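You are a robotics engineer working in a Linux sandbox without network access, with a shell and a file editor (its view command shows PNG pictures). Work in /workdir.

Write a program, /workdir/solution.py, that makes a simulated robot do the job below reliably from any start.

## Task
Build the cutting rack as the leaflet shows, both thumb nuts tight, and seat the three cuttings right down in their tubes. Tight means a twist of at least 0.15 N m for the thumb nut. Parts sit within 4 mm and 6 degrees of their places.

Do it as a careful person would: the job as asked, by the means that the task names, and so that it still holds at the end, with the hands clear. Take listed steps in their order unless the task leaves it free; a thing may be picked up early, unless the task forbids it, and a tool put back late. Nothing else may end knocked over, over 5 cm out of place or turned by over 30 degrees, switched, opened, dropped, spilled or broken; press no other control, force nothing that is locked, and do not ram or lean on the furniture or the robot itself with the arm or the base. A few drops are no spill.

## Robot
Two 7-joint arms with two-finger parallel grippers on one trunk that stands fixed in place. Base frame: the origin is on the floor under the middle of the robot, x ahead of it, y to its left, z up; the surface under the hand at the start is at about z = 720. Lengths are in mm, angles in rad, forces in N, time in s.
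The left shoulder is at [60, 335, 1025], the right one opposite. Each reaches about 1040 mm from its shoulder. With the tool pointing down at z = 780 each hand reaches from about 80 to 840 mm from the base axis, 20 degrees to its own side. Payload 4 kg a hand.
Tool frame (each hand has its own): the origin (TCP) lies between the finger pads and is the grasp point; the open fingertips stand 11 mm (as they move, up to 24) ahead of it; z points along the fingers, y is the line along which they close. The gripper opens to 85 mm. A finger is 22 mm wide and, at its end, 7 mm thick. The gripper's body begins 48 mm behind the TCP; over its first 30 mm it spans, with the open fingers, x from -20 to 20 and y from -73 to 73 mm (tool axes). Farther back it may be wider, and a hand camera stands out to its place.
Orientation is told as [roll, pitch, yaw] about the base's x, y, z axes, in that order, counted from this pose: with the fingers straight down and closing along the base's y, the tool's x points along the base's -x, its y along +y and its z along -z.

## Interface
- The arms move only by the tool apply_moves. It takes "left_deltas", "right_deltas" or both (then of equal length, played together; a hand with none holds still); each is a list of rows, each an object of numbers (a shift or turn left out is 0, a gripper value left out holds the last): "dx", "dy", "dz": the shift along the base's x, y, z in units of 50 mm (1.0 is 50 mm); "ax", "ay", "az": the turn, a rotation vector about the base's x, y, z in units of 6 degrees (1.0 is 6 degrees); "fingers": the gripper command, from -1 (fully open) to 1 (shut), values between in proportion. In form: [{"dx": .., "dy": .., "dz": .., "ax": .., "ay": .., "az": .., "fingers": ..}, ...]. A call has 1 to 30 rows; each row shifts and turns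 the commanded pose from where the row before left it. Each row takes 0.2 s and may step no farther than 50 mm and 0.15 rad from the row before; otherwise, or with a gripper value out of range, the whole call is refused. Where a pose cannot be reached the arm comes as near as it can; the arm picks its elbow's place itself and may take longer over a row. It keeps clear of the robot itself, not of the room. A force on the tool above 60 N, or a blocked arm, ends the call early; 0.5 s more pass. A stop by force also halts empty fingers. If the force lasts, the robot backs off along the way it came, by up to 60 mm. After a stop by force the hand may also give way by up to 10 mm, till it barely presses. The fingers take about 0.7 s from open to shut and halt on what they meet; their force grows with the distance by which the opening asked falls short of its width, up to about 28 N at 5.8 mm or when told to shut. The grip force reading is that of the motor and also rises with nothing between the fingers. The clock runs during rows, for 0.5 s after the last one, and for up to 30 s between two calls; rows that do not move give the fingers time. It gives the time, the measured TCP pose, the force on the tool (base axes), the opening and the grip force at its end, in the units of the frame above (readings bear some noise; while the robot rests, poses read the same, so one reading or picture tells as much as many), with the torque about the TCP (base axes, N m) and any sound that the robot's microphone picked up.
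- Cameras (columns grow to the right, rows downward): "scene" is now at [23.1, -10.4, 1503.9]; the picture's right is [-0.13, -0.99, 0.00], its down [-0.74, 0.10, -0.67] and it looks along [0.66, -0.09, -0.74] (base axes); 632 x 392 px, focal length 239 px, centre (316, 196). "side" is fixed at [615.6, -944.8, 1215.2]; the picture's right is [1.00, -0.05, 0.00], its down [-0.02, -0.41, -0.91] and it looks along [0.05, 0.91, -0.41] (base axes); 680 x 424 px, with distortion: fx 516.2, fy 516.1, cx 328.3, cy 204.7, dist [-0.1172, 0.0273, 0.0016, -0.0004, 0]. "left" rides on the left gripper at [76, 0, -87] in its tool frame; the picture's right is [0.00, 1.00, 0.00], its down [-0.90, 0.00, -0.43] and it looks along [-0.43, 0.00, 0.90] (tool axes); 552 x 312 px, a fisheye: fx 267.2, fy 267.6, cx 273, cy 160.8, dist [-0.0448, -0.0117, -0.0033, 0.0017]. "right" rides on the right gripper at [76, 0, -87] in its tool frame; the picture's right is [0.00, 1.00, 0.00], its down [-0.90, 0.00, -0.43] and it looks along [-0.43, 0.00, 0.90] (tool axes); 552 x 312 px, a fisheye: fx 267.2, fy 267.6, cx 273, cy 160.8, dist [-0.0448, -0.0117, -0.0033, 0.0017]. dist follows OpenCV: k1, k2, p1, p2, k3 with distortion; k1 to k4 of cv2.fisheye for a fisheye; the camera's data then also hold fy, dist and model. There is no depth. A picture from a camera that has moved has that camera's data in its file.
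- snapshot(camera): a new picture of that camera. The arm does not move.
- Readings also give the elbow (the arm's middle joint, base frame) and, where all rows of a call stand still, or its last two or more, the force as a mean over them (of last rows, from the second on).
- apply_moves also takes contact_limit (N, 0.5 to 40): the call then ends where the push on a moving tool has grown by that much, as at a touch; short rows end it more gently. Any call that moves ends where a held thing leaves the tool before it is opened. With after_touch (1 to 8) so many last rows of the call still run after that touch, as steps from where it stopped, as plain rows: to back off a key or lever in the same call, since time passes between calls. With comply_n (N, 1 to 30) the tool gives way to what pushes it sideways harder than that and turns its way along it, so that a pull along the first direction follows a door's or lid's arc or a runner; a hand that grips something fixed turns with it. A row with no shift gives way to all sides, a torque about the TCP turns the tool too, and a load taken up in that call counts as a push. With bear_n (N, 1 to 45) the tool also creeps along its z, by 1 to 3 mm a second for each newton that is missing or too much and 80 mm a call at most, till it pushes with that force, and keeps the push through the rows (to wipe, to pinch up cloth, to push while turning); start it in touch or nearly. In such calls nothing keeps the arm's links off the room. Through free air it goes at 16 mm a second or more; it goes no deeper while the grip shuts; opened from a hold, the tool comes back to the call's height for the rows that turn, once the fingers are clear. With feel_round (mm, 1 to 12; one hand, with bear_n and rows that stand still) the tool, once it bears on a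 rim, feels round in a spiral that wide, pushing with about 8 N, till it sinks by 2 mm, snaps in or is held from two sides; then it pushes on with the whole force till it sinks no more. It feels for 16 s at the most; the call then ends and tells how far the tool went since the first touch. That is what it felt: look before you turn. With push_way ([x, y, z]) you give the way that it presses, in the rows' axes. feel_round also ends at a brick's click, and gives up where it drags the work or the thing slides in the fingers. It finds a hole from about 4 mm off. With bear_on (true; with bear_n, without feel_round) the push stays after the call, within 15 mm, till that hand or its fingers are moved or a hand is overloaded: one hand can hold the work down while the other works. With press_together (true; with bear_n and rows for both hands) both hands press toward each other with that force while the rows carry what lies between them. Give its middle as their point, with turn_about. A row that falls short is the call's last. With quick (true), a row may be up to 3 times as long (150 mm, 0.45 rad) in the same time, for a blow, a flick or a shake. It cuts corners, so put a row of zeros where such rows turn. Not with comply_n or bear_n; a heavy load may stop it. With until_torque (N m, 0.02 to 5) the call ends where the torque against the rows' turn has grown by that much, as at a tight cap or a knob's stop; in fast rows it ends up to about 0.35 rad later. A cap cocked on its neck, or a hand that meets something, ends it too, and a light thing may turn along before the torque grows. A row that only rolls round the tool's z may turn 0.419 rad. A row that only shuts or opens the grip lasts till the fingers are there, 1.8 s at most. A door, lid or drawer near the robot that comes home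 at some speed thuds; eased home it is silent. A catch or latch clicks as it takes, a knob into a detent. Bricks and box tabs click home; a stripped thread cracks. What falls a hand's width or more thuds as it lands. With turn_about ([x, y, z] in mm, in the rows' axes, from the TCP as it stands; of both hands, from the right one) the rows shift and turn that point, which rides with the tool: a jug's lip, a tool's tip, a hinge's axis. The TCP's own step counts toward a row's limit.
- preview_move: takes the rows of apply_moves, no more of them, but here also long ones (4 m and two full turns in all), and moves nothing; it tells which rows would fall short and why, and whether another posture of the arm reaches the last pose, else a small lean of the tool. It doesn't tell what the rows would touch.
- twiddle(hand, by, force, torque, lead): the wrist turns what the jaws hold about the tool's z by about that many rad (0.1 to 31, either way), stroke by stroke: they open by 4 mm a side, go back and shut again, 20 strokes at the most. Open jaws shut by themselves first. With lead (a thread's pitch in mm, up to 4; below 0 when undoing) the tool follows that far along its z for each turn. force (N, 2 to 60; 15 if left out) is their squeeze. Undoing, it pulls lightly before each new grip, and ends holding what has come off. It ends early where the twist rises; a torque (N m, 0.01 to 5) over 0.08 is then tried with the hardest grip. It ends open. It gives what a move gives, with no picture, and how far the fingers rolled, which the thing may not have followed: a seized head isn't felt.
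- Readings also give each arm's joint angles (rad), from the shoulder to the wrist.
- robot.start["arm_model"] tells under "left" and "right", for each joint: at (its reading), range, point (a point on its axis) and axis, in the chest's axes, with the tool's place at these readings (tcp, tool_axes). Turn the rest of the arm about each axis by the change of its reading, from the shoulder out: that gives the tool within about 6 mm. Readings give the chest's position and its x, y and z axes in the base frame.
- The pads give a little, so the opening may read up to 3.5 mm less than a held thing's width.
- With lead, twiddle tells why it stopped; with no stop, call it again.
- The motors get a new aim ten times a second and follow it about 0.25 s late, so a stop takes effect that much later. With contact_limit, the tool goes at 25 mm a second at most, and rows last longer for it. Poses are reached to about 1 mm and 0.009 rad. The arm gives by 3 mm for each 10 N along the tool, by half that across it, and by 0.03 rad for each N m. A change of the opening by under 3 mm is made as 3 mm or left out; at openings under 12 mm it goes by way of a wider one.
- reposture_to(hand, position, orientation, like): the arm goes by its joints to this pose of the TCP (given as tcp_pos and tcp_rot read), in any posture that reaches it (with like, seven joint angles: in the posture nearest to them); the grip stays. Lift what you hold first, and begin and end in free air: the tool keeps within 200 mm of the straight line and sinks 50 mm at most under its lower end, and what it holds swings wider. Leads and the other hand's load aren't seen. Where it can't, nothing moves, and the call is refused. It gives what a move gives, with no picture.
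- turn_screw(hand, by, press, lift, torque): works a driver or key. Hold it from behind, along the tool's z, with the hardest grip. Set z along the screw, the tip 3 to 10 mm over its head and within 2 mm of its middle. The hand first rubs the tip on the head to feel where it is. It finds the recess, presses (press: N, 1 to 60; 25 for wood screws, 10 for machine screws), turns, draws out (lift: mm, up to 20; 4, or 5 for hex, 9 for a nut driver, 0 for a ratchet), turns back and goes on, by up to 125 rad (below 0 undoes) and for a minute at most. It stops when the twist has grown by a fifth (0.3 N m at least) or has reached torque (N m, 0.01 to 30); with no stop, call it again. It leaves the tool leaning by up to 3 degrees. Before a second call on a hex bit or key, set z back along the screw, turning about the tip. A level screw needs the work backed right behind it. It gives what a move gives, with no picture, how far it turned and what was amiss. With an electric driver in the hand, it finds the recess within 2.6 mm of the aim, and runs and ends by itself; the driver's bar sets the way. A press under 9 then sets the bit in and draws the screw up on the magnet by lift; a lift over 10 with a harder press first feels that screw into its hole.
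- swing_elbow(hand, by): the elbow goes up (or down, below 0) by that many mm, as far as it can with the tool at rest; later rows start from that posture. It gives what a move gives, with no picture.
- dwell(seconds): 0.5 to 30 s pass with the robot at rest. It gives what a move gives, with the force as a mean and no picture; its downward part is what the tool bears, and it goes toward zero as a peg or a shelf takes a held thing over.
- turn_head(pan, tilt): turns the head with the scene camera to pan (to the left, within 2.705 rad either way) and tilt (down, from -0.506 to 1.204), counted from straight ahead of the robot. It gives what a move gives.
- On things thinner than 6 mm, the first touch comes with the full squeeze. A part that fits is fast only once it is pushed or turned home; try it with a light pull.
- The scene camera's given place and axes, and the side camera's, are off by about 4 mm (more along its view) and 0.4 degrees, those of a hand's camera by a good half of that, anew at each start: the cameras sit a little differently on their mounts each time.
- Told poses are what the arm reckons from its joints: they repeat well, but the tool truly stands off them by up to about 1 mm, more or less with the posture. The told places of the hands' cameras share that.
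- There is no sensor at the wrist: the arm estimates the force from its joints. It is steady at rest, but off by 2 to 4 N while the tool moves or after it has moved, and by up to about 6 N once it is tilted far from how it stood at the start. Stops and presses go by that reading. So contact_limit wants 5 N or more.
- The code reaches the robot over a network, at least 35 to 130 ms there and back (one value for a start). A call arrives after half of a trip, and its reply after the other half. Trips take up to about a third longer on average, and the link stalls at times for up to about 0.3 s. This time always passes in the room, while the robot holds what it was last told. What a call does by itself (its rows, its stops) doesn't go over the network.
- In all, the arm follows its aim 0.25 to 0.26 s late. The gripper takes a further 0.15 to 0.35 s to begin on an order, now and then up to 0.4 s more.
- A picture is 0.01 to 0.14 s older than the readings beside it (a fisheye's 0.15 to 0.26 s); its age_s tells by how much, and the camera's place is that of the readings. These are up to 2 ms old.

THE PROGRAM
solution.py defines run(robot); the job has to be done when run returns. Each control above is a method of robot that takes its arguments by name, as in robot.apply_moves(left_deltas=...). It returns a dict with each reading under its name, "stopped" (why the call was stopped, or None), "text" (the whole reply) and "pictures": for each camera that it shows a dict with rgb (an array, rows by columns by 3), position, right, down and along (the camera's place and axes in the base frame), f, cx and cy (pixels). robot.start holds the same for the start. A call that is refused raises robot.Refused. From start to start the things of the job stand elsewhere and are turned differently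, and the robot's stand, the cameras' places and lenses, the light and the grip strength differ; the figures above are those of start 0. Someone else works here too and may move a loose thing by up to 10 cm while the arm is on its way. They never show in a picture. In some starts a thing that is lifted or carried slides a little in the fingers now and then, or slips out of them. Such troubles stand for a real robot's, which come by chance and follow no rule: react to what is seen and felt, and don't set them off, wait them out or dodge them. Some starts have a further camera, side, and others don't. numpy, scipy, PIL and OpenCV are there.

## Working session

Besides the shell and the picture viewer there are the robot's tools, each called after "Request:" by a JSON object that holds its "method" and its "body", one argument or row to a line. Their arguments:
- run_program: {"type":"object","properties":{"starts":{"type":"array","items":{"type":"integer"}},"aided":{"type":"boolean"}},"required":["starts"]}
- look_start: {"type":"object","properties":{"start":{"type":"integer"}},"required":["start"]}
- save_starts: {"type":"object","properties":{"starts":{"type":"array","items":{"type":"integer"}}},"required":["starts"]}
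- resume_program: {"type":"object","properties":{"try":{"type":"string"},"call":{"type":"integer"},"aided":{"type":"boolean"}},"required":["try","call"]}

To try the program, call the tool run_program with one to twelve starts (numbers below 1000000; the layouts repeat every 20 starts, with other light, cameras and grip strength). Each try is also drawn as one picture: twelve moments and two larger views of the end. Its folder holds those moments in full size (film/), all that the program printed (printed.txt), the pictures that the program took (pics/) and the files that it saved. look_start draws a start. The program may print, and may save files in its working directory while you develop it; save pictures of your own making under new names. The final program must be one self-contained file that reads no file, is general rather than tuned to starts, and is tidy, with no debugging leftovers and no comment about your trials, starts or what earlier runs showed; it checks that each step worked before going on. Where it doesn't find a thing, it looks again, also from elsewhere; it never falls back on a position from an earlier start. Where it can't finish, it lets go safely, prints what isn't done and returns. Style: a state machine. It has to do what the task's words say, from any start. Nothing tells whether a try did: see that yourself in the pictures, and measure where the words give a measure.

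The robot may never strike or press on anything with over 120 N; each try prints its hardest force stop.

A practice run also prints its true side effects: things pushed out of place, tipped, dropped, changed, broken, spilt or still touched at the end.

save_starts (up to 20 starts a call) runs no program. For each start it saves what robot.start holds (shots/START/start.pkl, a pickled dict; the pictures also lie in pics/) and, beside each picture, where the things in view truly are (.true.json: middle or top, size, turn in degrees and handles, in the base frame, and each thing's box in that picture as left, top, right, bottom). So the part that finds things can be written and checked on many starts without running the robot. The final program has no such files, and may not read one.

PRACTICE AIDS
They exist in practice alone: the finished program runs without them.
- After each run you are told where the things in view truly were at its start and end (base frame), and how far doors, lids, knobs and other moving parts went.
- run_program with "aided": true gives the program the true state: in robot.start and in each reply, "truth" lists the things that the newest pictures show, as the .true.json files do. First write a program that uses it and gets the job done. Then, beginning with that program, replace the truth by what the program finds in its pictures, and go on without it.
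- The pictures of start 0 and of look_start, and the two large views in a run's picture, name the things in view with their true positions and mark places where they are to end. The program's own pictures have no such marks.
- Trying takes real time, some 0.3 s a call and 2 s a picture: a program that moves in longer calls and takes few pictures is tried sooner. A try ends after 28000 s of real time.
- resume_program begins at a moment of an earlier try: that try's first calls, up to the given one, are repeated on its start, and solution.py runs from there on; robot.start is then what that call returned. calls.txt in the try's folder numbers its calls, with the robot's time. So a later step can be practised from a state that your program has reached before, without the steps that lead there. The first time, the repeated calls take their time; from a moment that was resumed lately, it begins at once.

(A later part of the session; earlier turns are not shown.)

```bash
cd /workdir && cat src/a_geometry.py src/b_kit.py
```

```text
"""Builds the cutting rack: uprights, rail, thumb nuts, tubes, cuttings.

Every thing is found by fitting the edges of a solid model of it to the hand
cameras' pictures. A state machine takes each part through find, pick, align,
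insert, fasten and verify, and goes back to finding it when a check fails.
Lengths are in mm, angles in rad, forces in N; poses are 4 x 4 matrices.
"""
import re
from collections import Counter, namedtuple
from functools import lru_cache
from itertools import product

import cv2
import numpy as np
from scipy import ndimage
from scipy.spatial import ConvexHull
from scipy.spatial.transform import Rotation

X, Y, Z = np.eye(3)


# ------------------------------------------------------------------ geometry

def shift(x=0.0, y=0.0, z=0.0):
    pose = np.eye(4)
    pose[:3, 3] = x, y, z
    return pose


def turn(rotvec, about=(0.0, 0.0, 0.0)):
    pose = np.eye(4)
    pose[:3, :3] = Rotation.from_rotvec(np.array(rotvec, float)).as_matrix()
    pose[:3, 3] = about - pose[:3, :3] @ about
    return pose


def placed(pose, position):
    """The same orientation at another position."""
    moved = pose.copy()
    moved[:3, 3] = position
    return moved


def inverse(pose):
    back = np.eye(4)
    back[:3, :3] = pose[:3, :3].T
    back[:3, 3] = -pose[:3, 3] @ pose[:3, :3]
    return back


def apply(pose, points):
    return np.asarray(points, float) @ pose[:3, :3].T + pose[:3, 3]


def apply_each(poses, points):
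    return points @ np.swapaxes(poses[..., :3, :3], -1, -2) + poses[..., None, :3, 3]


def norm(vectors):
    return np.linalg.norm(vectors, axis=-1)


def unit(vectors):
    return vectors / np.maximum(norm(vectors), 1e-9)[..., None]


def rotation_between(start, end):
    return Rotation.from_matrix(end[:3, :3] @ start[:3, :3].T).as_rotvec()


def swing(start, end):
    """The shortest rotation vector that takes one direction to another."""
    axis = np.cross(start, end)
    return unit(axis) * np.arctan2(norm(axis), start @ end)


def tilt_of(pose):
    return float(np.arccos(np.clip(pose[2, 2], -1, 1)))


def heading(pose):
    return float(np.arctan2(pose[1, 0], pose[0, 0]))


def nearest_angle(angle, reference):
    """The angle, give or take full turns, that lies nearest to the reference."""
    return reference + (angle - reference + np.pi) % (2 * np.pi) - np.pi


def lattice(spans, steps):
    """The points of a regular grid about the origin."""
    axes = [np.arange(-(span // step), span // step + 1) * step for span, step in zip(spans, steps)]
    return np.stack(np.meshgrid(*axes), -1).reshape(-1, len(axes))


def spread_out(points, count):
    """So many of the points, each as far as can be from those before it."""
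    chosen = points[:1]
    while len(chosen) < count:
        chosen = np.r_[chosen, [points[norm(points[:, None] - chosen).min(1).argmax()]]]
    return chosen


def circle(radius, x=0.0, y=0.0, z=0.0, sides=24):
    angle = (np.arange(sides) + 0.5) * 2 * np.pi / sides
    return np.c_[x + radius * np.cos(angle), y + radius * np.sin(angle), np.full(sides, z)]


def rectangle(half_x, half_y, x=0.0, y=0.0, z=0.0):
    return np.array([[1, 1, 0], [-1, 1, 0], [-1, -1, 0], [1, -1, 0]]) * [half_x, half_y, 0] + [x, y, z]


def box(half_x, half_y, low, high, x=0.0, y=0.0):
    return np.r_[rectangle(half_x, half_y, x, y, low), rectangle(half_x, half_y, x, y, high)]


def lathe(*profile, sides=24):
    """The corners of a turned body, from (radius, height) pairs."""
    return np.concatenate([circle(radius, z=z, sides=sides) for radius, z in profile])


class Solid:
    """The convex hull of some corners, with its face planes and its edges."""

    def __init__(self, corners):
        self.corners = corners = np.asarray(corners, float)
        hull = ConvexHull(corners)
        planes = hull.equations
        self.planes = planes[np.unique(np.round(planes, 4) + 0.0, axis=0, return_index=True)[1]]
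        self.centre = corners.mean(0)
        self.radius = norm(corners - self.centre).max()
        self.edges = [(*corners[np.delete(triangle, k)], planes[i, :3], planes[j, :3])
                      for i, triangle in enumerate(hull.simplices)
                      for k, j in enumerate(hull.neighbors[i])
                      if i < j and planes[i, :3] @ planes[j, :3] < 0.9999]

    def distance(self, points):
        """A lower bound of the points' distance; negative inside."""
        return (points @ self.planes[:, :3].T + self.planes[:, 3]).max(-1)

    def hides(self, eye, points, margin):
        """Which sight lines pass through the solid grown by the margin."""
        height = self.planes[:, :3] @ eye + self.planes[:, 3] - margin
        rate = (points - eye) @ self.planes[:, :3].T
        crossing = -height / np.where(np.abs(rate) < 1e-9, 1e-9, rate)
        enter = np.where(rate < -1e-9, crossing, 0.0).max(1)
        leave = np.where(rate < -1e-9, 1.0, crossing).min(1)
        return enter < np.minimum(leave, 1.0)


class Model:
    """A thing's shape: solids whose edges show, rims of holes, and vague bulk.

    A rim is a polygon that runs anticlockwise when seen from outside. Bulk
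    hides what is behind it and is in the way, but has no edges to go by.
    """

    def __init__(self, solids=(), rims=(), bulk=(), spacing=2.0):
        self.shape = list(solids), list(rims), list(bulk)
        shown = [Solid(corners) for corners in solids]
        self.solids = shown + [Solid(corners) for corners in bulk]
        self.corners = np.concatenate([solid.corners for solid in self.solids])
        self.low, self.high = self.corners.min(0), self.corners.max(0)
        self.centre = (self.low + self.high) / 2
        self.radius = norm(self.corners - self.centre).max()
        rows = [np.zeros((0, 13))]
        for solid in shown:
            samples = self.sample(solid.edges, spacing)
            for other in shown:
                if other is not solid:
                    samples = samples[other.distance(samples[:, :3]) > 0.05]
            rows.append(samples)
        for rim in rims:
            outward = unit(np.cross(rim[1] - rim[0], rim[2] - rim[1]))
            sides = zip(rim, np.roll(rim, -1, 0))
            rows.append(self.sample([(a, b, outward, outward) for a, b in sides], spacing))
        rows = np.concatenate(rows)
        self.points, self.tangents, self.faces_a, self.faces_b = np.split(rows[:, :12], 4, 1)
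        self.lengths = rows[:, 12]
        bend = (self.faces_a * self.faces_b).sum(1)
        self.crease = (bend < 0.75) | (bend > 0.9999)

    @staticmethod
    def sample(edges, spacing):
        rows = []
        for a, b, face_a, face_b in edges:
            count = max(1, round(norm(b - a) / spacing))
            share = (np.arange(count)[:, None] + 0.5) / count
            common = np.r_[unit(b - a), face_a, face_b, norm(b - a) / count]
            rows.append(np.c_[a + share * (b - a), np.tile(common, (count, 1))])
        return np.concatenate(rows)

    @classmethod
    def joined(cls, members):
        """One rigid model from (model, pose) pairs."""
        return cls(*([apply(pose, corners) for model, pose in members for corners in model.shape[k]]
                     for k in range(3)))

    def cloud(self, pose):
        """Points that outline the model's volume at a pose."""
        return apply(pose, np.r_[self.corners, self.points[::3]])

    def distance(self, points):
        return np.min([solid.distance(points) for solid in self.solids], 0)

    def hides(self, eye, points, margin):
        hidden = np.zeros(len(points), bool)
        sight = points - eye
        for solid in self.solids:
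            share = np.clip(sight @ (solid.centre - eye) / (sight * sight).sum(1), 0, 1)
            close = norm(eye + share[:, None] * sight - solid.centre) < solid.radius + 2 * abs(margin)
            if close.any():
                hidden[close] |= solid.hides(eye, points[close], margin)
        return hidden

    def edges_seen_from(self, eye):
        """The edge samples that the eye sees as outline or crease."""
        sight = eye - self.points
        front_a = (sight * self.faces_a).sum(1) > 0
        front_b = (sight * self.faces_b).sum(1) > 0
        index = np.flatnonzero((front_a != front_b) | (front_a & self.crease))
        return index[~self.hides(eye, self.points[index], -0.1)]


# --------------------------------------------------------------- the gripper

FULL_OPENING = 85.0
PLAYS = (28, 20, 14, 9)  # how much wider than a part the fingers open, as room allows
DOWN = np.diag([-1.0, 1.0, -1.0, 1.0])  # the tool pointing down, closing along y


def fingertip(opening):
    """How far the fingertips stand ahead of the TCP."""
    return float(np.interp(opening, [14, 24, 42, 55, 70, 85], [24.3, 23.9, 22, 19.6, 16, 11]))


def pad_outline(opening, y):
    edge = [(11, -37.4), (11, -3.2), (8.1, 0), (-8.1, 0), (-11, -3.2), (-11, -37.4)]
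    return np.array([(x, y, fingertip(opening) + z) for x, z in edge])


def pad_marks(opening):
    """The outlines of the pads and of their pale side strips."""
    rims = []
    for side in (-1, 1):
        strip = [(1.7, -37.4), (6.6, -37.4), (6.6, -3.2), (1.7, -3.2)]
        rims.append(pad_outline(opening, side * opening / 2)[::side])
        rims.append(np.array([(11, side * (opening / 2 + y), fingertip(opening) + z) for y, z in strip])[::side])
    return Model(rims=rims, bulk=[box(10, 10, -70, -60)], spacing=1.5)


def finger_solids(opening):
    inner, tip = opening / 2, fingertip(opening)
    solids = []
    for side in (-1, 1):
        solids.append(np.r_[pad_outline(opening, side * inner), pad_outline(opening, side * (inner + 7))])
        solids.append(box(8, 3, tip - 40, tip - 11, y=side * (inner + 10)))
        solids.append(np.r_[box(15, 11, tip - 50, tip - 38, y=side * (inner + 13)),
                            rectangle(20, 29, y=side * 44, z=-62)])
    return solids


@lru_cache(None)
def finger_shade(opening):
    """What the fingers cover in their own camera's picture, with a margin."""
    pads = [box(12, 4.6, fingertip(opening) - 38, fingertip(opening) + 0.8, y=side * (opening / 2 + 3.5))
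            for side in (-1, 1)]
    return Model(bulk=finger_solids(opening) + pads)


HAND_BODY = Model([box(20, 73, -78, -48), lathe((43, -78), (47, -310), sides=16), box(28, 50, -115, -78, x=68)],
                  spacing=8)


@lru_cache(None)
def hand_cloud(opening):
    """Points that outline the hand and wrist, in the tool frame."""
    fingers = Model(finger_solids(opening), spacing=5)
    return np.r_[fingers.corners, fingers.points, HAND_BODY.points]


# ------------------------------------------------------------------- the kit

TABLE_HEIGHT = 720.0
BOARD_THICKNESS = 12.0
BASE_THICKNESS = 20.0
MORTISES = (-90.0, 90.0)
POCKETS = (46.0, 0.0, -46.0)  # from left to right
THREAD_PITCH = 1.0
NUT_TRAVEL = 6.0  # from resting on the stud to touching the rail
NUT_TORQUE = 0.24
LEAST_NUT_TORQUE = 0.18  # enough where the fingers slip before they reach the full torque

# Means and deviations of log(red / green), log(blue / green) and log(green), relative to the lit board.
COLOURS = {
    "board": ((-0.02, 0.01, -0.55), (0.06, 0.06, 0.5)),
    "bleached board": ((-0.22, 0.14, -0.18), (0.13, 0.09, 0.15)),
    "table": ((0.18, -0.09, -0.95), (0.07, 0.07, 0.33)),
    "dark wood": ((0.38, 0.12, -1.8), (0.14, 0.16, 0.65)),
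    "oak": ((0.6, -0.43, -2.2), (0.14, 0.17, 0.6)),
    "lit oak": ((0.32, -0.3, -0.75), (0.08, 0.13, 0.25)),
    "brass": ((0.18, -0.85, -1.2), (0.16, 0.26, 0.75)),
    "glint": ((-0.38, 0.6, 0.05), (0.15, 0.25, 0.27)),
    "glass": ((-0.36, 0.13, -1.15), (0.14, 0.16, 0.38)),
    "lit glass": ((-0.58, 0.36, -0.68), (0.1, 0.12, 0.25)),
    "green leaf": ((-0.72, -1.0, -1.3), (0.13, 0.32, 0.75)),
    "green collar": ((-1.33, -1.2, -1.95), (0.24, 0.28, 0.5)),
    "pink leaf": ((0.53, 0.59, -1.85), (0.19, 0.16, 0.75)),
    "pink collar": ((1.28, 1.14, -2.65), (0.2, 0.2, 0.5)),
    "yellow leaf": ((-0.18, -1.3, -1.3), (0.14, 0.45, 0.75)),
    "yellow collar": ((0.12, -1.92, -1.4), (0.11, 0.4, 0.55)),
}

# The same two ratios for the cuttings as the leaflet prints them, relative to its paper.
INKS = {"green": (-0.8, -1.6), "pink": (1.6, 0.55), "yellow": (0.55, -2.05)}

Grasp = namedtuple("Grasp", "pose width cost")


def grasps(point, closing, width, leans, depths, best_lean=0.0, cost=0.0, way=-Z):
    """Tool poses in a part's frame that close on a point of it.

    A lean turns the tool from the given way about the closing direction; a
    depth is how far the fingertips pass the point, the first being the best.
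    """
    found = []
    for lean in leans:
        forward = apply(turn(closing * lean), way)
        for side in (1, -1):
            for rank, depth in enumerate(depths):
                pose = shift(*(point + (depth - fingertip(width)) * forward))
                pose[:3, :3] = np.c_[np.cross(side * closing, forward), side * closing, forward]
                found.append(Grasp(pose, width, cost + 0.3 * rank + 0.5 * (abs(lean) - best_lean) ** 2))
    return found


class Kind:
    """One sort of part.

    turns: how many turns about its z leave it the same.
    holder, stand: what it is supplied in, and the height of its origin there.
    rests, props: the orientations in which it lies firm, and others in which it may land.
    holds, rescues: the grasps with which it is fitted, and others that only serve to move it.
    entry: how far above its seat it first meets the rack.
    aside: how far it has to be held off its seat to let the camera see the rack.
    push: the force with which it is pressed home.
    snag: stopped higher than this above its seat, it is felt into place.
    tolerance: how far from its seat it may seem to be: sideways, upward and in angle.
    leeway: the most that a first fit may doubt a guessed pose, where a picture tells little.
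    gains: the weights of brightness and of colour in finding its edges.
    least_support: the share of its edges that has to be found to count as seen.
    """

    def __init__(self, name, model, colours, turns, stand, holder=None, rests=(), props=(), holds=(), rescues=(),
                 entry=0.0, aside=0.0, push=15.0, snag=2.0, tolerance=(6, 3, 0.1), leeway=np.inf,
                 gains=(1, 1), least_support=0.4):
        self.name, self.model, self.colours, self.turns = name, model, colours, turns
        self.stand, self.holder, self.entry, self.aside = stand, holder, entry, aside
        self.push, self.snag, self.tolerance, self.leeway = push, snag, tolerance, leeway
        self.gains, self.least_support = gains, least_support
        self.round = turns > 2
        self.rests, self.props = ([shift(z=-apply(turn(tilt), model.corners)[:, 2].min()) @ turn(tilt) for tilt in tilts]
                                  for tilts in (rests, props))
        self.holds, self.rescues = (list(filter(self.leaves_room, options)) for options in (holds, rescues))
        trials = np.random.default_rng(0).uniform(model.low, model.high, (4000, 3))
        depths = -model.distance(trials)
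        self.inside = spread_out(trials[depths > 1.5], 40)
        self.skin = spread_out(np.r_[model.corners, trials[abs(depths) < 0.5]], 160)
        half = (model.high - model.low) / 2
        self.swings = [1, 1, 0.1 if self.round else 1] / np.sqrt(half @ half - half ** 2)  # rad per mm at its ends

    def leaves_room(self, grasp):
        """Whether the open hand keeps off the part itself."""
        hand = hand_cloud(round(min(grasp.width + PLAYS[-1], FULL_OPENING)))
        return (self.model.distance(apply(grasp.pose, HAND_BODY.points)).min() > 4
                and self.model.distance(apply(grasp.pose, hand)).min() > -1)


FAN = np.arange(-1.6, 1.61, 0.1)  # leans from one side over the top to the other
SIDEWAYS = np.r_[-2.2:-0.9:0.2, 1.0:2.3:0.2]

BASE = Kind(
    "base",
    Model([box(40, 112, -BASE_THICKNESS, 0)],
          [rectangle(17.25, 7.5, y=y) for y in MORTISES] + [circle(12.9, y=y) for y in POCKETS],
          [cleat for x in (-1, 1) for y in (-1, 1)
           for cleat in (box(4, 14, -20, -12.5, 44.5 * x, 106.5 * y), box(14, 4, -20, -12.5, 34.5 * x, 116.5 * y))]),
    ["dark wood"], turns=2, stand=BASE_THICKNESS,
    holder=Model(bulk=[box(160, 390, -BOARD_THICKNESS, 0, x=10)]))

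UPRIGHT = Kind(
    "upright",
    Model([box(17, 7, -14, 0), np.r_[box(32.3, 7, 0, 10.3), rectangle(21.2, 7, z=58)],
           lathe((2.85, 58), (2.85, 77), sides=16)]),
    ["oak", "lit oak"], turns=2, stand=14.0,
    holder=Model(bulk=[box(23.5, 13.5, 0, 12)]),
    rests=[np.pi / 2 * X], props=[0 * Z, 0.8 * X, 1.8 * Y],
    holds=(grasps(39 * Z, Y, 14, FAN, [12.5], best_lean=0.5)
           + grasps(16 * Z, X, 64, FAN, [8, 5], best_lean=0.8, cost=1)),
    rescues=(grasps(-13 * Z, X, 34, SIDEWAYS, [5, 3], best_lean=1.6)
             + grasps(52 * Z, X, 50, SIDEWAYS, [5, 3], best_lean=1.6)
             + grasps(71 * Z, X, 5.7, np.r_[FAN[::2], SIDEWAYS], [5, 3], best_lean=1.6, cost=1)
             + [grasp for x in (-15, 15) for way in (Y, -Y)
                for grasp in grasps(22 * Z + x * X, Z, 72, [-0.3, 0, 0.3], [5, 3], cost=0.5, way=way)]),
    entry=14.0)

RAIL = Kind(
    "rail",
    Model([box(21, 106.3, 0, 10)],
          [circle(radius, y=y, z=z)[::way] for z, way in ((10, 1), (0, -1))
           for radius, places in ((13, POCKETS), (3.75, MORTISES)) for y in places]),
    ["dark wood"], turns=2, stand=12.0,
    holder=Model(bulk=[box(23, 5, 0, 12, y=y) for y in (-68, 68)]),
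    rests=[0 * Z], props=[0.37 * X, 0.7 * Y, np.pi / 2 * Y],
    holds=([Grasp(turn(cant * Y, 5 * Z) @ grasp.pose, 42.5, grasp.cost + 100 * cant ** 4)
            for cant in (-0.3, -0.22, -0.11, 0, 0.11, 0.22, 0.3) for y in (-23, 0, 23)
            for grasp in grasps(5 * Z + y * Y, X, 42.5, FAN[10:-10], [9, 7, 5, 3.5], cost=abs(y) / 200)]
           + [grasp for way in (X, -X) for y in (-23, 23)
              for grasp in grasps(5 * Z + y * Y - 21 * way, Z, 10, FAN[10:-10:2], [22, 16], cost=2, way=way)]),
    rescues=[grasp for y in (-90, -60, 60, 90)
             for grasp in grasps(5 * Z + y * Y, X, 42.5, FAN[8:-8:2], [7, 3.5], cost=abs(y) / 100)],
    entry=19.0, aside=75.0, snag=np.inf)

NUT = Kind(
    "thumb nut",
    Model([lathe((6.8, 0), (6.8, 5), sides=16), lathe((11, 5), (12.2, 5.25), (12.2, 13.5), (11.3, 15))],
          [circle(3.3, z=15, sides=12), circle(3.3, sides=12)[::-1]]),
    ["brass", "glint"], turns=24, stand=0.0,
    rests=[0 * Z, np.pi / 2 * Y], props=[0.8 * Y, np.pi * Y],
    holds=grasps(10 * Z, Y, 24, np.r_[-3.1:-0.15:0.1, -0.15:0.16:0.05, 0.2:3.15:0.1], [6.5, 4]),
    rescues=grasps(6 * Z, Y, 24, np.r_[-3.1:-1.9:0.1, 2:3.15:0.1], [5, 3.5], best_lean=2.4),
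    entry=3.0, aside=35.0, snag=-np.inf, tolerance=(7, 10, np.pi), leeway=(9, 9, 0.8, 0.015, 0.015, 0.015))

TUBE = Kind(
    "tube",
    Model([lathe((10.5, 0), (12, 1.5), (12, 92))], [circle(10.2, z=92)]),
    ["glass", "lit glass"], turns=24, stand=0.0,
    holder=Model(bulk=[box(18.5, 18.5, 0, 22)]),
    rests=[np.pi / 2 * Y], props=[0 * Z, 0.35 * Y, 0.9 * Y],
    holds=grasps(87 * Z, Y, 24, FAN, [8, 5, 3], best_lean=0.3),
    rescues=[grasp for z in (20, 45, 70) for grasp in grasps(z * Z, Y, 24, SIDEWAYS, [6, 3], best_lean=1.6)],
    entry=73.0, push=18.0, snag=30.0, leeway=(9, 9, 9, 0.012, 0.012, 0.05), gains=(0.5, 2), least_support=0.25)
MOUTH = circle(11.1, z=92, sides=48)  # the pale ring at a tube's open end
END_FOR_END = turn(np.pi * X, 46 * Z)


def cutting(colour):
    return Kind(
        colour + " cutting",
        Model([lathe((12.65, 0), (12.65, 13)), lathe((10, 0), (5.6, -19), sides=16), lathe((1.9, -19), (1.9, -44), sides=12)],
              bulk=[lathe((3, 13.5), (17, 27), (17, 40), (8, 47), sides=8)]),
        [colour + " leaf", colour + " collar"], turns=24, stand=47.0,
        holder=Model(bulk=[box(16, 16, 0, 47)]),
        rests=[1.44 * Y], props=[0.9 * Y, 1.9 * Y],
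        holds=grasps(13 * Z, Y, 25, [1.4, 1.45, 1.5, 1.55, 1.6], [6.5], best_lean=1.55),
        rescues=grasps(6 * Z, Y, 25, SIDEWAYS, [6, 3], best_lean=1.6),
        entry=46.0, push=9.0, snag=3.0, gains=(0.6, 1))


CUTTINGS = {colour: cutting(colour) for colour in INKS}
SUPPLY = {UPRIGHT: 2, RAIL: 1, NUT: 2, TUBE: 3, **dict.fromkeys(CUTTINGS.values(), 1)}

Step = namedtuple("Step", "name kind seat")  # the seat is a position in the base's frame


def assembly_steps(colours):
    """The leaflet's steps, given the cuttings' colours from left to right."""
    ends, places = list(zip(("right", "left"), MORTISES)), list(zip(("left", "middle", "right"), POCKETS))
    return ([Step(f"{end} upright", UPRIGHT, (0, y, 0)) for end, y in ends]
            + [Step("rail", RAIL, (0, 0, 58))]
            + [Step(f"{end} thumb nut", NUT, (0, y, 68)) for end, y in ends]
            + [Step(f"{place} tube", TUBE, (0, y, -5)) for place, y in places]
            + [Step(f"{colour} cutting", CUTTINGS[colour], (0, y, 87)) for colour, y in zip(colours, POCKETS)])
```

```bash
cd /workdir && cat src/c_vision.py src/d_hands.py
```

```text
# -------------------------------------------------------------------- vision

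WORK_AREA = lattice((270, 570, 0), (3, 3, 1)) + [750, -50, TABLE_HEIGHT]
NOISE = np.random.default_rng(0).standard_normal((2000, 6))


def colour_mix(gains):
    """From red, green and blue to brightness and two colour differences."""
    mix = np.array([[0.3, 1.5, 0.5], [0.5, -1.5, 0.5], [0.2, 0.0, -1.0]])
    return (mix * [gains[0], gains[1], 1.0]).astype(np.float32)


def edge_strength(contrast):
    return contrast ** 2 / (contrast ** 2 + 0.1 ** 2)


def camera_pose(picture):
    pose = shift(*picture["position"])
    pose[:3, :3] = Rotation.from_matrix(np.c_[picture["right"], picture["down"], picture["along"]]).as_matrix()
    return pose


class View:
    """A hand camera's picture, with the camera's pose and what stands in its way."""

    def __init__(self, picture, pose, blockers=()):
        self.rgb = np.asarray(picture["rgb"])
        self.pose, self.eye = pose, pose[:3, 3]
        self.focal = np.array([picture["f"], picture["fy"]])
        self.centre = np.array([picture["cx"], picture["cy"]])
        self.bulge = [*picture["dist"][::-1], 1.0]
        self.blockers = list(blockers)
        self.light = cv2.GaussianBlur((self.rgb.astype(np.float32) / 255) ** 2.2 + 0.008, (0, 0), 0.6)
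        rows, columns = np.nonzero(cv2.blur(self.rgb.max(2), (5, 5)) > 25)
        lit = np.zeros(self.rgb.shape[:2], np.uint8)
        cv2.fillConvexPoly(lit, cv2.convexHull(np.c_[columns, rows].astype(np.int32)), 1)
        self.usable = ndimage.binary_erosion(lit, iterations=5).astype(np.float32)
        self.edge_maps, self.colours = {}, {}

    def project(self, points):
        local = (points - self.eye) @ self.pose[:3, :3]
        off_axis = np.maximum(np.hypot(local[..., 0], local[..., 1]), 1e-9)
        angle = np.arctan2(off_axis, local[..., 2])
        bent = angle * np.polyval(self.bulge, np.minimum(angle, 1.3) ** 2)
        return self.centre + self.focal * local[..., :2] * (bent / off_axis)[..., None]

    def jacobian(self, points):
        """Pixels per mm along the base's axes, as points x 2 x 3."""
        steps = self.project(points[:, None] + 0.1 * np.eye(3)) - self.project(points)[:, None]
        return steps.transpose(0, 2, 1) / 0.1

    @staticmethod
    def read(image, pixels):
        """The image's values at the pixels, zero outside it."""
        flat = pixels.reshape(-1, 2).astype(np.float32)
        grid = np.pad(flat, ((0, 512 - len(flat) % 512), (0, 0))).reshape(-1, 512, 2)
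        values = cv2.remap(image, grid, None, cv2.INTER_LINEAR).reshape(-1, *image.shape[2:])
        return values[:len(flat)].reshape(pixels.shape[:-1] + image.shape[2:])

    def sees(self, points, blockers=()):
        seen = self.read(self.usable, self.project(points)) > 0.99
        for model, pose in [*self.blockers, *blockers]:
            if seen.any():
                back = inverse(pose)
                seen[seen] = ~model.hides(apply(back, self.eye), apply(back, points[seen]), -0.5)
        return seen

    def edge_map(self, gains):
        """Per pixel, (a, b, c): an edge with normal angle t scores (a + b cos 2t + c sin 2t) squared."""
        if gains not in self.edge_maps:
            channels = np.log(cv2.GaussianBlur(self.light, (0, 0), 0.7)) @ colour_mix(gains)
            down, right = np.gradient(channels, axis=(0, 1))
            xx, xy, yy = (right * right).sum(2), (right * down).sum(2), (down * down).sum(2)
            energy = xx + yy + 1e-9
            scale = np.sqrt(edge_strength(np.sqrt(energy))) * self.usable / (2 * energy)
            self.edge_maps[gains] = np.dstack([energy, xx - yy, 2 * xy]) * scale[..., None]
        return self.edge_maps[gains]

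    def classify(self, board, blockers=()):
        """Works out how likely each pixel shows each colour.

        Points on the pale board are the reference: its hue is taken where it is not overexposed.
        """
        log = np.log(self.light)
        samples = self.read(log, self.project(board[self.sees(board + Z, blockers)]))
        if len(samples) < 30:
            samples = log.reshape(-1, 3)
        mid_tones = samples[np.argsort(np.abs(samples[:, 0] + 0.5))[:len(samples) // 8]]
        log = log - np.median(mid_tones - mid_tones[:, 2:], 0) - np.percentile(samples[:, 2], 85)
        feature = np.dstack([log[..., 0] - log[..., 1], log[..., 2] - log[..., 1], log[..., 1]])
        density = {name: np.exp(-0.5 * (((feature - np.float32(mean)) / np.float32(deviation)) ** 2).sum(2))
                   / np.float32(np.prod(deviation)) for name, (mean, deviation) in COLOURS.items()}
        scale = self.usable / (sum(density.values()) + 0.3)
        self.colours = {name: image * scale for name, image in density.items()}


class Edges:
    """The edges of a model at a pose, as they should appear in a view."""

    def __init__(self, model, pose, view, blockers=()):
        index = model.edges_seen_from(apply(inverse(pose), view.eye))
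        self.index = index = index[view.sees(apply(pose, model.points[index]), blockers)]
        self.view = view
        self.points = apply(pose, model.points[index])
        self.pixels = view.project(self.points)
        self.jacobian = view.jacobian(self.points)
        along = np.einsum("nij,nj->ni", self.jacobian, model.tangents[index] @ pose[:3, :3].T)
        self.along = unit(along)
        self.across = self.along[:, ::-1] * [1, -1]
        self.weights = np.minimum(norm(along) * model.lengths[index], 5.0)

    def motion(self, basis, pivot):
        """Pixels per shift along and per turn about the basis's axes, as points x 2 x 6."""
        turning = np.cross((self.points - pivot)[:, None], self.jacobian)
        return np.concatenate([self.jacobian @ basis, turning @ basis], 2)

    def confirmed(self, changes, basis, pivot, gains):
        """For each small change of the pose, the length of the edges that the picture confirms."""
        some = slice(None, None, 1 + len(self.points) // 120)
        moved = np.tensordot(changes, self.motion(basis, pivot)[some], (1, 2))
        nx, ny = self.across[some].T
        values = self.view.read(self.view.edge_map(gains), self.pixels[some] + moved)
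        response = values[..., 0] + values[..., 1] * (nx * nx - ny * ny) + values[..., 2] * 2 * nx * ny
        return response ** 2 @ self.weights[some] * some.step

    def steps_near(self, reach, gains):
        """Offsets across each edge at which the picture has a step, and their strengths."""
        offsets = np.arange(-reach - 1, reach + 1.01, 0.5)
        lines = self.pixels[:, None] + offsets[:, None] * self.across[:, None]
        profile = 1e-4 + sum(View.read(self.view.light, lines + side * self.along[:, None]) for side in (-1.2, 0, 1.2))
        profile /= profile.mean(1, keepdims=True)
        slope = norm((profile[:, 2:] - profile[:, :-2]) @ colour_mix(gains))
        before, here, after = slope[:, :-2], slope[:, 1:-1], slope[:, 2:]
        peak = (here > before) & (here >= after)
        between = 0.25 * (before - after) / np.minimum(before - 2 * here + after, -1e-9)
        strength = edge_strength(here / profile[:, 2:-2].mean(2))
        return offsets[2:-2] + np.where(peak, between, 0), np.where(peak, strength, 0)


def locate(model, guess, views, spread, blockers=(), gains=(1, 1), axes=np.eye(4), pivot=None):
    """Moves a model from a guessed pose until its edges lie on those in the views.

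    spread holds the standard deviations of the guess: shifts along the given
    axes, then turns about them through the pivot. Returns the pose and its
    support, the share of the model's visible edges that were found there.
    """
    pivot = apply(guess, model.centre) if pivot is None else pivot
    basis, spread = axes[:3, :3], np.array(spread, float)

    def changed(change):
        return shift(*basis @ change[:3]) @ turn(basis @ change[3:], pivot) @ guess

    sights = [Edges(model, guess, view, blockers) for view in views]
    length = sum(edges.weights.sum() for edges in sights)
    if length < 15:
        return guess, 0.0
    trials = NOISE * spread * 1.3
    for narrowing in (0.3, 0.1, 0):
        score = sum(edges.confirmed(trials, basis, pivot, gains) for edges in sights) / length
        best = trials[np.argsort(0.008 * ((trials / spread) ** 2).sum(1) - score)[:20]]
        trials = np.repeat(best, 30, 0) + NOISE[:600] * spread * narrowing
    change, prior = best[0], np.diag(1 / spread ** 2)
    for blur in (1.6, 1.0, 0.7):
        sights = [Edges(model, changed(change), view, blockers) for view in views]
        rows = np.concatenate([np.einsum("ni,nij->nj", edges.across, edges.motion(basis, pivot + basis @ change[:3]))
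                               for edges in sights])
        offsets, strengths = map(np.concatenate, zip(*(edges.steps_near(np.ceil(2.5 * blur), gains) for edges in sights)))
        weights = np.concatenate([edges.weights for edges in sights])
        step = np.zeros(6)
        for _ in range(8):
            match = strengths * np.exp(-0.5 * ((offsets - (rows @ step)[:, None]) / blur) ** 2)
            total = match.sum(1)
            aim = (match * offsets).sum(1) / np.maximum(total, 1e-9)
            trust = weights / 6 * total / (total + 0.3) / blur ** 2
            step = np.linalg.solve(rows.T @ (rows * trust[:, None]) + prior, rows.T @ (trust * aim) - prior @ change)
        change = change + step
    found = (strengths * np.exp(-0.5 * (offsets - (rows @ step)[:, None]) ** 2)).max(1)
    return changed(change), float(weights @ found / max(weights.sum(), 40))


def true_mount(picture, told_mount, opening):
    """Where a hand's camera really sits in the tool frame, going by the pads in its picture."""
    view, pads = View(picture, told_mount), pad_marks(opening)
    starts = [shift(*step) for step in lattice((4, 4, 0), (4, 4, 1)) @ told_mount[:3, :3].T]
    fits = [locate(pads, start, [view], [3] * 3 + [0.0035] * 3, pivot=view.eye) for start in starts]
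    pose, support = max(fits, key=lambda fit: fit[1])
    return inverse(pose) @ told_mount, support


def colour_share(kind, poses, views, maps, blockers):
    """For each pose, the share of the part's visible body that has its colours."""
    points = apply_each(poses, kind.inside)
    total, count = 0.0, 0.0
    for view, image in zip(views, maps):
        seen = view.sees(points.reshape(-1, 3), blockers).reshape(points.shape[:2])
        total = total + (view.read(image, view.project(points)) * seen).sum(1)
        count = count + seen.sum(1)
    return total / np.maximum(count, 0.6 * len(kind.inside))


def unclaimed_colours(kind, view, known):
    """Per pixel, how likely it shows a part of this kind other than the known ones."""
    image = sum(view.colours[name] for name in kind.colours)
    for model, pose in known:
        if model is kind.model:
            corners = apply(pose, model.corners)[:, None] + 4 * np.r_[np.eye(3), -np.eye(3)]
            cv2.fillConvexPoly(image, cv2.convexHull(view.project(corners).reshape(-1, 2).astype(np.int32)), 0)
    return image


def terrain(obstacles, level=np.inf):
    """A map of the heights, one pixel per mm, of the table and of all that reaches down to a level."""
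    heights = np.full((1600, 1200), TABLE_HEIGHT, np.float32)
    bodies = [apply(pose, solid.corners) for model, pose in obstacles for solid in model.solids]
    for corners in sorted(bodies, key=lambda corners: corners[:, 2].max()):
        if corners[:, 2].min() < level:
            outline = cv2.convexHull(np.round(corners[:, :2] + [0, 800]).astype(np.int32))
            cv2.fillConvexPoly(heights, outline, corners[:, 2].max())
    return heights


def height_above(heights, points):
    """How far the lowest of some points is above a map of heights."""
    return (points[..., 2] - View.read(heights, points[..., :2] + [0, 800])).min(-1)


def settle(kind, guess, views, maps, blockers):
    """Leans and shifts a guessed pose until the part rests low on what is under it and lies on its colours."""
    centre = kind.model.centre
    heights = ndimage.minimum_filter(terrain(blockers, apply(guess, centre)[2] + 15), 3)
    spread = np.r_[5, 5, 5, np.minimum(12 * kind.swings, 0.25)]
    trials = NOISE[:400] * spread
    for narrowing in (0.5, 0.3, 0.2, 0.1, 0):
        changes = np.tile(np.eye(4), (len(trials), 1, 1))
        changes[:, :3, :3], changes[:, :3, 3] = Rotation.from_rotvec(trials[:, 3:]).as_matrix(), trials[:, :3]
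        poses = guess @ shift(*centre) @ changes @ shift(*-centre)
        poses[:, 2, 3] -= height_above(heights, apply_each(poses, kind.skin))
        score = (colour_share(kind, poses, views, maps, blockers) - 0.01 * (poses[:, 2] @ [*centre, 1])
                 - 0.002 * ((trials / spread) ** 2).sum(1))
        best = np.argsort(-score)[:10]
        trials = np.repeat(trials[best], 15, 0) + NOISE[:150] * spread * narrowing
    return poses[best[0]]


def seed_poses(kind, rest, floor, views, maps, blockers):
    """The places and headings at which a part in this rest covers more of its colours than lie round it."""
    centre = apply(rest, kind.model.centre)
    places = floor + centre[2] * Z
    colours = [view.read(cv2.GaussianBlur(image, (0, 0), 2), view.project(places)) for view, image in zip(views, maps)]
    places = places[np.max(colours, 0) > 0.25]
    if not len(places):
        return
    sights = [view.sees(places, blockers) for view in views]
    sizes = [int(4 * kind.model.radius * view.focal[0] / norm(places - view.eye).min()) for view in views]
    contrasts = [image - 0.7 * cv2.blur(image, (size, size)) for image, size in zip(maps, sizes)]
    upright = abs(rest[2, 2]) > 0.99
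    turns = 1 if upright and kind.round else int(np.clip(kind.model.radius / 2, 12, 36)) * (1 if upright else 2)
    for angle in np.arange(turns) * (np.pi if upright else 2 * np.pi) / turns - np.pi / 2:
        pose = turn(angle * Z) @ shift(*-centre) @ rest
        points = places[:, None] + apply(pose, kind.inside[:24])
        share = sum(view.read(image, view.project(points)).mean(1) * seen
                    for view, image, seen in zip(views, contrasts, sights)) / (np.sum(sights, 0) + 0.3)
        for _ in range(max(6, 40 // turns)):
            best = share.argmax()
            yield share[best], shift(*places[best]) @ pose
            share[norm(places - places[best]) < 10] = 0


def search(kind, views, rests, floor, blockers=(), guesses=(), leaning=False):
    """The likeliest poses of a part over any of the floor's points, as (score, pose), best first.

    rests are poses on a floor at height zero; a leaning part may be well off them.
    """
    maps = [unclaimed_colours(kind, view, blockers) for view in views]
    seeds = [(1.0, -1, guess) for guess in guesses]
    seeds += [(share, k, pose) for k, rest in enumerate(rests) for share, pose in seed_poses(kind, rest, floor, views, maps, blockers)]
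    tried, fits = [], []
    for share, k, seed in sorted(seeds, key=lambda seed: -seed[0]):
        centre = apply(seed, kind.model.centre)
        alike = sum(k == other and norm(centre - place) < max(kind.model.radius / 2, 25) for other, place in tried)
        if share < 0.1 or alike >= (4 if leaning else 7) or len(tried) >= 30:
            continue
        tried.append((k, centre))
        starts = [(seed, (4, 4, 1, 0.02, 0.02, 0.07), np.eye(4))]
        if leaning:
            leaned = settle(kind, seed, views, maps, blockers)
            starts.append((leaned, np.r_[2, 2, 2, 2 * kind.swings], leaned))
        for start, spread, axes in starts:
            pose, support = locate(kind.model, start, views, spread, blockers, kind.gains, axes)
            fits.append((support * np.sqrt(colour_share(kind, pose[None], views, maps, blockers)[0]), pose))
    distinct = []
    for score, pose in sorted(fits, key=lambda fit: -fit[0]):
        if all(kind.model.distance(apply(inverse(other) @ pose, kind.inside)).min() > 0 for _, other in distinct):
            distinct.append((score, pose))
    return distinct


def mouth_evidence(pose, view, blockers):
    """How much a view speaks for a tube's mouth being where a pose has it; negative if against."""
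    rings = apply(pose, MOUTH + lattice((1, 1, 3), (1, 1, 0.75))[:, None])
    sight, pixels = view.eye - rings.mean((0, 1)), view.project(rings)
    across = unit(np.roll(pixels, 1, 1) - np.roll(pixels, -1, 1))[..., ::-1] * [1, -1]
    across *= max(2.5, 2.2 * view.focal[0] / norm(sight))
    seen = view.sees(apply(pose, MOUTH), blockers)
    inner, ring, outer = (view.read(np.log(view.light[..., 2]), pixels + side * across)[:, seen] for side in (-1, 0, 1))
    gleam = np.clip(ring - np.maximum(inner, outer), -0.15, 0.3).sum(1).max() / max(seen.sum(), 20)
    return max(gleam, 0.03) - 0.13 * (unit(sight) @ pose[:3, 2] > 0.45 and seen.mean() > 0.4)


def colours_on_leaflet(view):
    """The cuttings' colours from left to right in the leaflet's view from above, or None."""
    log = np.log(view.light)
    paper = (log.min(2) > np.log(0.4) + np.percentile(log.min(2), 99)) & (log[..., 2] - log[..., 0] > -0.7)
    sheets, count = ndimage.label(ndimage.binary_closing(paper, iterations=1))
    if not count:
        return None
    sheet = sheets == 1 + np.bincount(sheets.ravel())[1:].argmax()
    log = log - np.median(log[sheet], 0)
    figures, count = ndimage.label(ndimage.binary_opening(ndimage.binary_fill_holes(sheet) & ~sheet))
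    for label in range(1, count + 1):
        rows, columns = np.nonzero(figures == label)
        if len(rows) < 200:
            continue
        middle, size, angle = cv2.minAreaRect(np.c_[columns, rows].astype(np.float32))
        angle = np.radians(angle + 90 * (size[1] > size[0]))
        if len(rows) < 0.85 * size[0] * size[1] or not 1.9 < max(size) / min(size) < 4:
            continue
        along = np.array([np.cos(angle), np.sin(angle)])
        along *= np.sign(along @ (Y @ view.pose[:3, :2]))
        order = []
        for y in POCKETS:
            spot = norm(np.c_[columns, rows] - middle - along * max(size) * y / 224) < 0.06 * max(size)
            pixels = log[rows[spot], columns[spot]]
            red, green, blue = pixels[pixels.sum(1) >= np.median(pixels.sum(1))].mean(0)
            order.append(min(INKS, key=lambda ink: norm(np.subtract(INKS[ink], (red - green, blue - green)))))
        if set(order) == set(INKS):
            return order
    return None


# --------------------------------------------------------------------- hands

WRIST = 309.5  # from the TCP back to the middle of the wrist
REACH = 733.0  # from the shoulder to the middle of the wrist
PARKING_PLACE = np.array([450, 390, 1000])  # of the left hand; the right one's is mirrored
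PARKING_JOINTS = [-0.7, 0.5, -0.9, 1.6, 0.4, 1.3, 0.0]


class Setback(Exception):
    """A check has failed."""


def tool_pose(position, lean, yaw):
    """The tool pointing down, turned about the vertical, then leaned by a rotation vector."""
    return shift(*position) @ turn(lean) @ turn(yaw * Z) @ DOWN


def yaw_of(tool):
    return np.arctan2(-tool[..., 1, 0] - tool[..., 0, 1], tool[..., 1, 1] - tool[..., 0, 0])


def rows_through(poses, stride, spin=0.145):
    """The rows of apply_moves that lead from the first pose through the others."""
    rows = []
    for start, end in zip(poses, poses[1:]):
        step, rotation = (end - start)[:3, 3], rotation_between(start, end)
        count = int(max(norm(step) / stride, norm(rotation) / spin)) + 1
        values = np.r_[step / 50, rotation / np.radians(6)] / count
        rows += [dict(zip(("dx", "dy", "dz", "ax", "ay", "az"), map(float, values))) for _ in range(count)]
    return rows


class Hand:
    """One arm with its gripper and its camera."""

    def __init__(self, robot, name):
        self.robot, self.name = robot, name
        self.side = 1 if name == "left" else -1
        self.middle_yaw = 2.6 * self.side  # here the last joint is in the middle of its range
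        self.shoulder = np.array([60, 330 * self.side, 0]) + robot.start["chest position"]
        self.parking = tool_pose(PARKING_PLACE * [1, self.side, 1], 0 * Z, self.middle_yaw)
        self.ruled_out = []  # poses that the arm has failed to reach
        self.take_readings(robot.start)
        self.told_mount = inverse(self.pose) @ camera_pose(robot.start["pictures"][name])
        self.mount, self.mount_support = self.told_mount, 0.0

    def take_readings(self, reply):
        self.pose = shift(*reply[self.name + "_tcp_pos"])
        self.pose[:3, :3] = Rotation.from_euler("xyz", reply[self.name + "_tcp_rot"]).as_matrix() @ DOWN[:3, :3]
        self.opening = reply[self.name + "_gripper_width"]
        self.holding = self.opening > 1.5 and reply[self.name + "_grip_force"] > 12
        self.joints = np.array(reply[self.name + "_joint angles"])

    def call(self, control, **arguments):
        try:
            reply = getattr(self.robot, control)(**arguments)
        except self.robot.Refused as refusal:
            raise Setback(f"the robot refused {control}: {refusal}")
        self.take_readings(reply)
        return reply

    def play(self, rows, **options):
        """Plays rows; tells why they were stopped, if they were."""
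        was_holding = self.holding
        stopped = self.call("apply_moves", **{self.name + "_deltas": rows}, **options)["stopped"]
        if was_holding and not self.holding and "fingers" not in rows[0]:
            raise Setback("the part slipped out of the fingers")
        return stopped

    def follow(self, poses, stride, **options):
        rows = rows_through([self.pose, *poses], stride) + [{}]
        for first in range(0, len(rows), 30):
            stopped = self.play(rows[first:first + 30], **options)
            if stopped:
                return stopped
        return None

    def move(self, poses, stride=40.0, exact=True):
        """Moves through free air, with a second go at the last pose if the first one misses it."""
        for path in (poses, poses[-1:]):
            stopped = self.follow(path, stride)
            if stopped:
                raise Setback(stopped)
            miss, skew = norm((self.pose - poses[-1])[:3, 3]), norm(rotation_between(self.pose, poses[-1]))
            if miss < 6 and skew < 0.05 or not exact:
                return
            if miss > 25 or skew > 0.2:
                break
        self.ruled_out.append(poses[-1])
        raise Setback("the arm fell short")

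    def creep(self, *poses, force=7.0):
        """Moves slowly through the poses until the tool meets that force."""
        self.follow(poses, 3.0, contact_limit=force)

    def feel_down(self):
        """Presses down lightly and circles until the held part sinks in."""
        self.play([{}, {}], bear_n=8, feel_round=3, push_way=[0, 0, -1])

    def wipe(self, way):
        """Drags the fingertips along under a light push."""
        self.play(rows_through([self.pose, shift(*way) @ self.pose], 4.0), bear_n=7)

    def set_fingers(self, opening):
        if abs(opening - self.opening) > 2:
            self.play([{"fingers": float(np.clip(1 - 2 * opening / FULL_OPENING, -1, 1))}])

    def is_parked(self):
        return norm((self.pose - self.parking)[:3, 3]) < 5

    def park(self):
        """Goes by the joints to the parking pose, which also undoes any drift of the arm's posture."""
        angles = Rotation.from_matrix((self.parking @ DOWN)[:3, :3]).as_euler("xyz")
        self.call("reposture_to", hand=self.name, position=self.parking[:3, 3].tolist(),
                  orientation=angles.tolist(), like=PARKING_JOINTS)

    def look(self):
        picture = self.robot.snapshot(camera=self.name)["pictures"][self.name]
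        if self.mount_support < 0.8 and self.opening > FULL_OPENING - 2:
            mount, support = true_mount(picture, self.told_mount, self.opening)
            if support > max(self.mount_support, 0.5):
                self.mount, self.mount_support = mount, support
        return View(picture, self.pose @ self.mount, [(finger_shade(round(self.opening)), self.pose)])

    def glide(self, goals, stride=25.0):
        """Poses from here through the goals, turning the way that keeps the last joint in its range."""
        nears = [self.middle_yaw - self.side * self.joints[6]] + [self.middle_yaw] * len(goals)
        stops = [np.r_[pose[:3, 3], swing(-Z, pose[:3, 2]), nearest_angle(yaw_of(pose), near)]
                 for pose, near in zip([self.pose, *goals], nears)]
        poses = []
        for start, end in zip(stops, stops[1:]):
            change = end - start
            count = int(max(norm(change[:3]), 175 * (norm(change[3:6]) + abs(change[6]))) / stride) + 1
            poses += [tool_pose(values[:3], values[3:6], values[6]) for values in np.linspace(start, end, count + 1)]
        return poses

    def within_reach(self, pose):
        """The pose, drawn level toward the shoulder if the arm is too short for it."""
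        arm = pose[:3, 3] - WRIST * pose[:3, 2] - self.shoulder
        excess = norm(arm[:2]) - np.sqrt(max((REACH + 1) ** 2 - arm[2] ** 2, 0))
        return shift(*-max(excess, 0) * unit(arm[:2])) @ pose

    def reaches(self, *goals):
        """Asks the robot whether the arm gets through these poses."""
        rows = rows_through([self.within_reach(pose) for pose in self.glide(goals, stride=100)], 200, spin=1)
        return "every row is in reach" in self.robot.preview_move(**{self.name + "_deltas": rows})["text"]

    def strain(self, tools):
        """How awkward each tool pose is for the arm and its camera; infinite where it is out of the question."""
        position, forward = tools[..., :3, 3], tools[..., :3, 2]
        stretch = norm(position - WRIST * forward - self.shoulder)
        outward = unit((position - self.shoulder) * [1, 1, 0])
        ahead, aside = (forward * outward).sum(-1), np.cross(outward, forward)[..., 2]
        twist = np.abs(nearest_angle(yaw_of(tools) - self.middle_yaw, 0))
        sight = tools[..., 2, :3] @ unit(15 * Z - self.told_mount[:3, 3])
        cost = (np.maximum(stretch - 690, 0) / 100 + 3 * np.minimum(ahead, 0) ** 2 + aside ** 2
                + 0.05 * twist ** 2 + (1 + sight))
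        possible = (stretch < REACH) & (stretch > 300) & (ahead > -0.6) & (forward[..., 2] < 0.3) & (twist < 2.7)
        for pose in self.ruled_out:
            possible &= (norm(position - pose[:3, 3]) > 40) | ((tools[..., :3, :3] * pose[:3, :3]).sum((-1, -2)) < 2.94)
        return np.where(possible, cost, np.inf)
```

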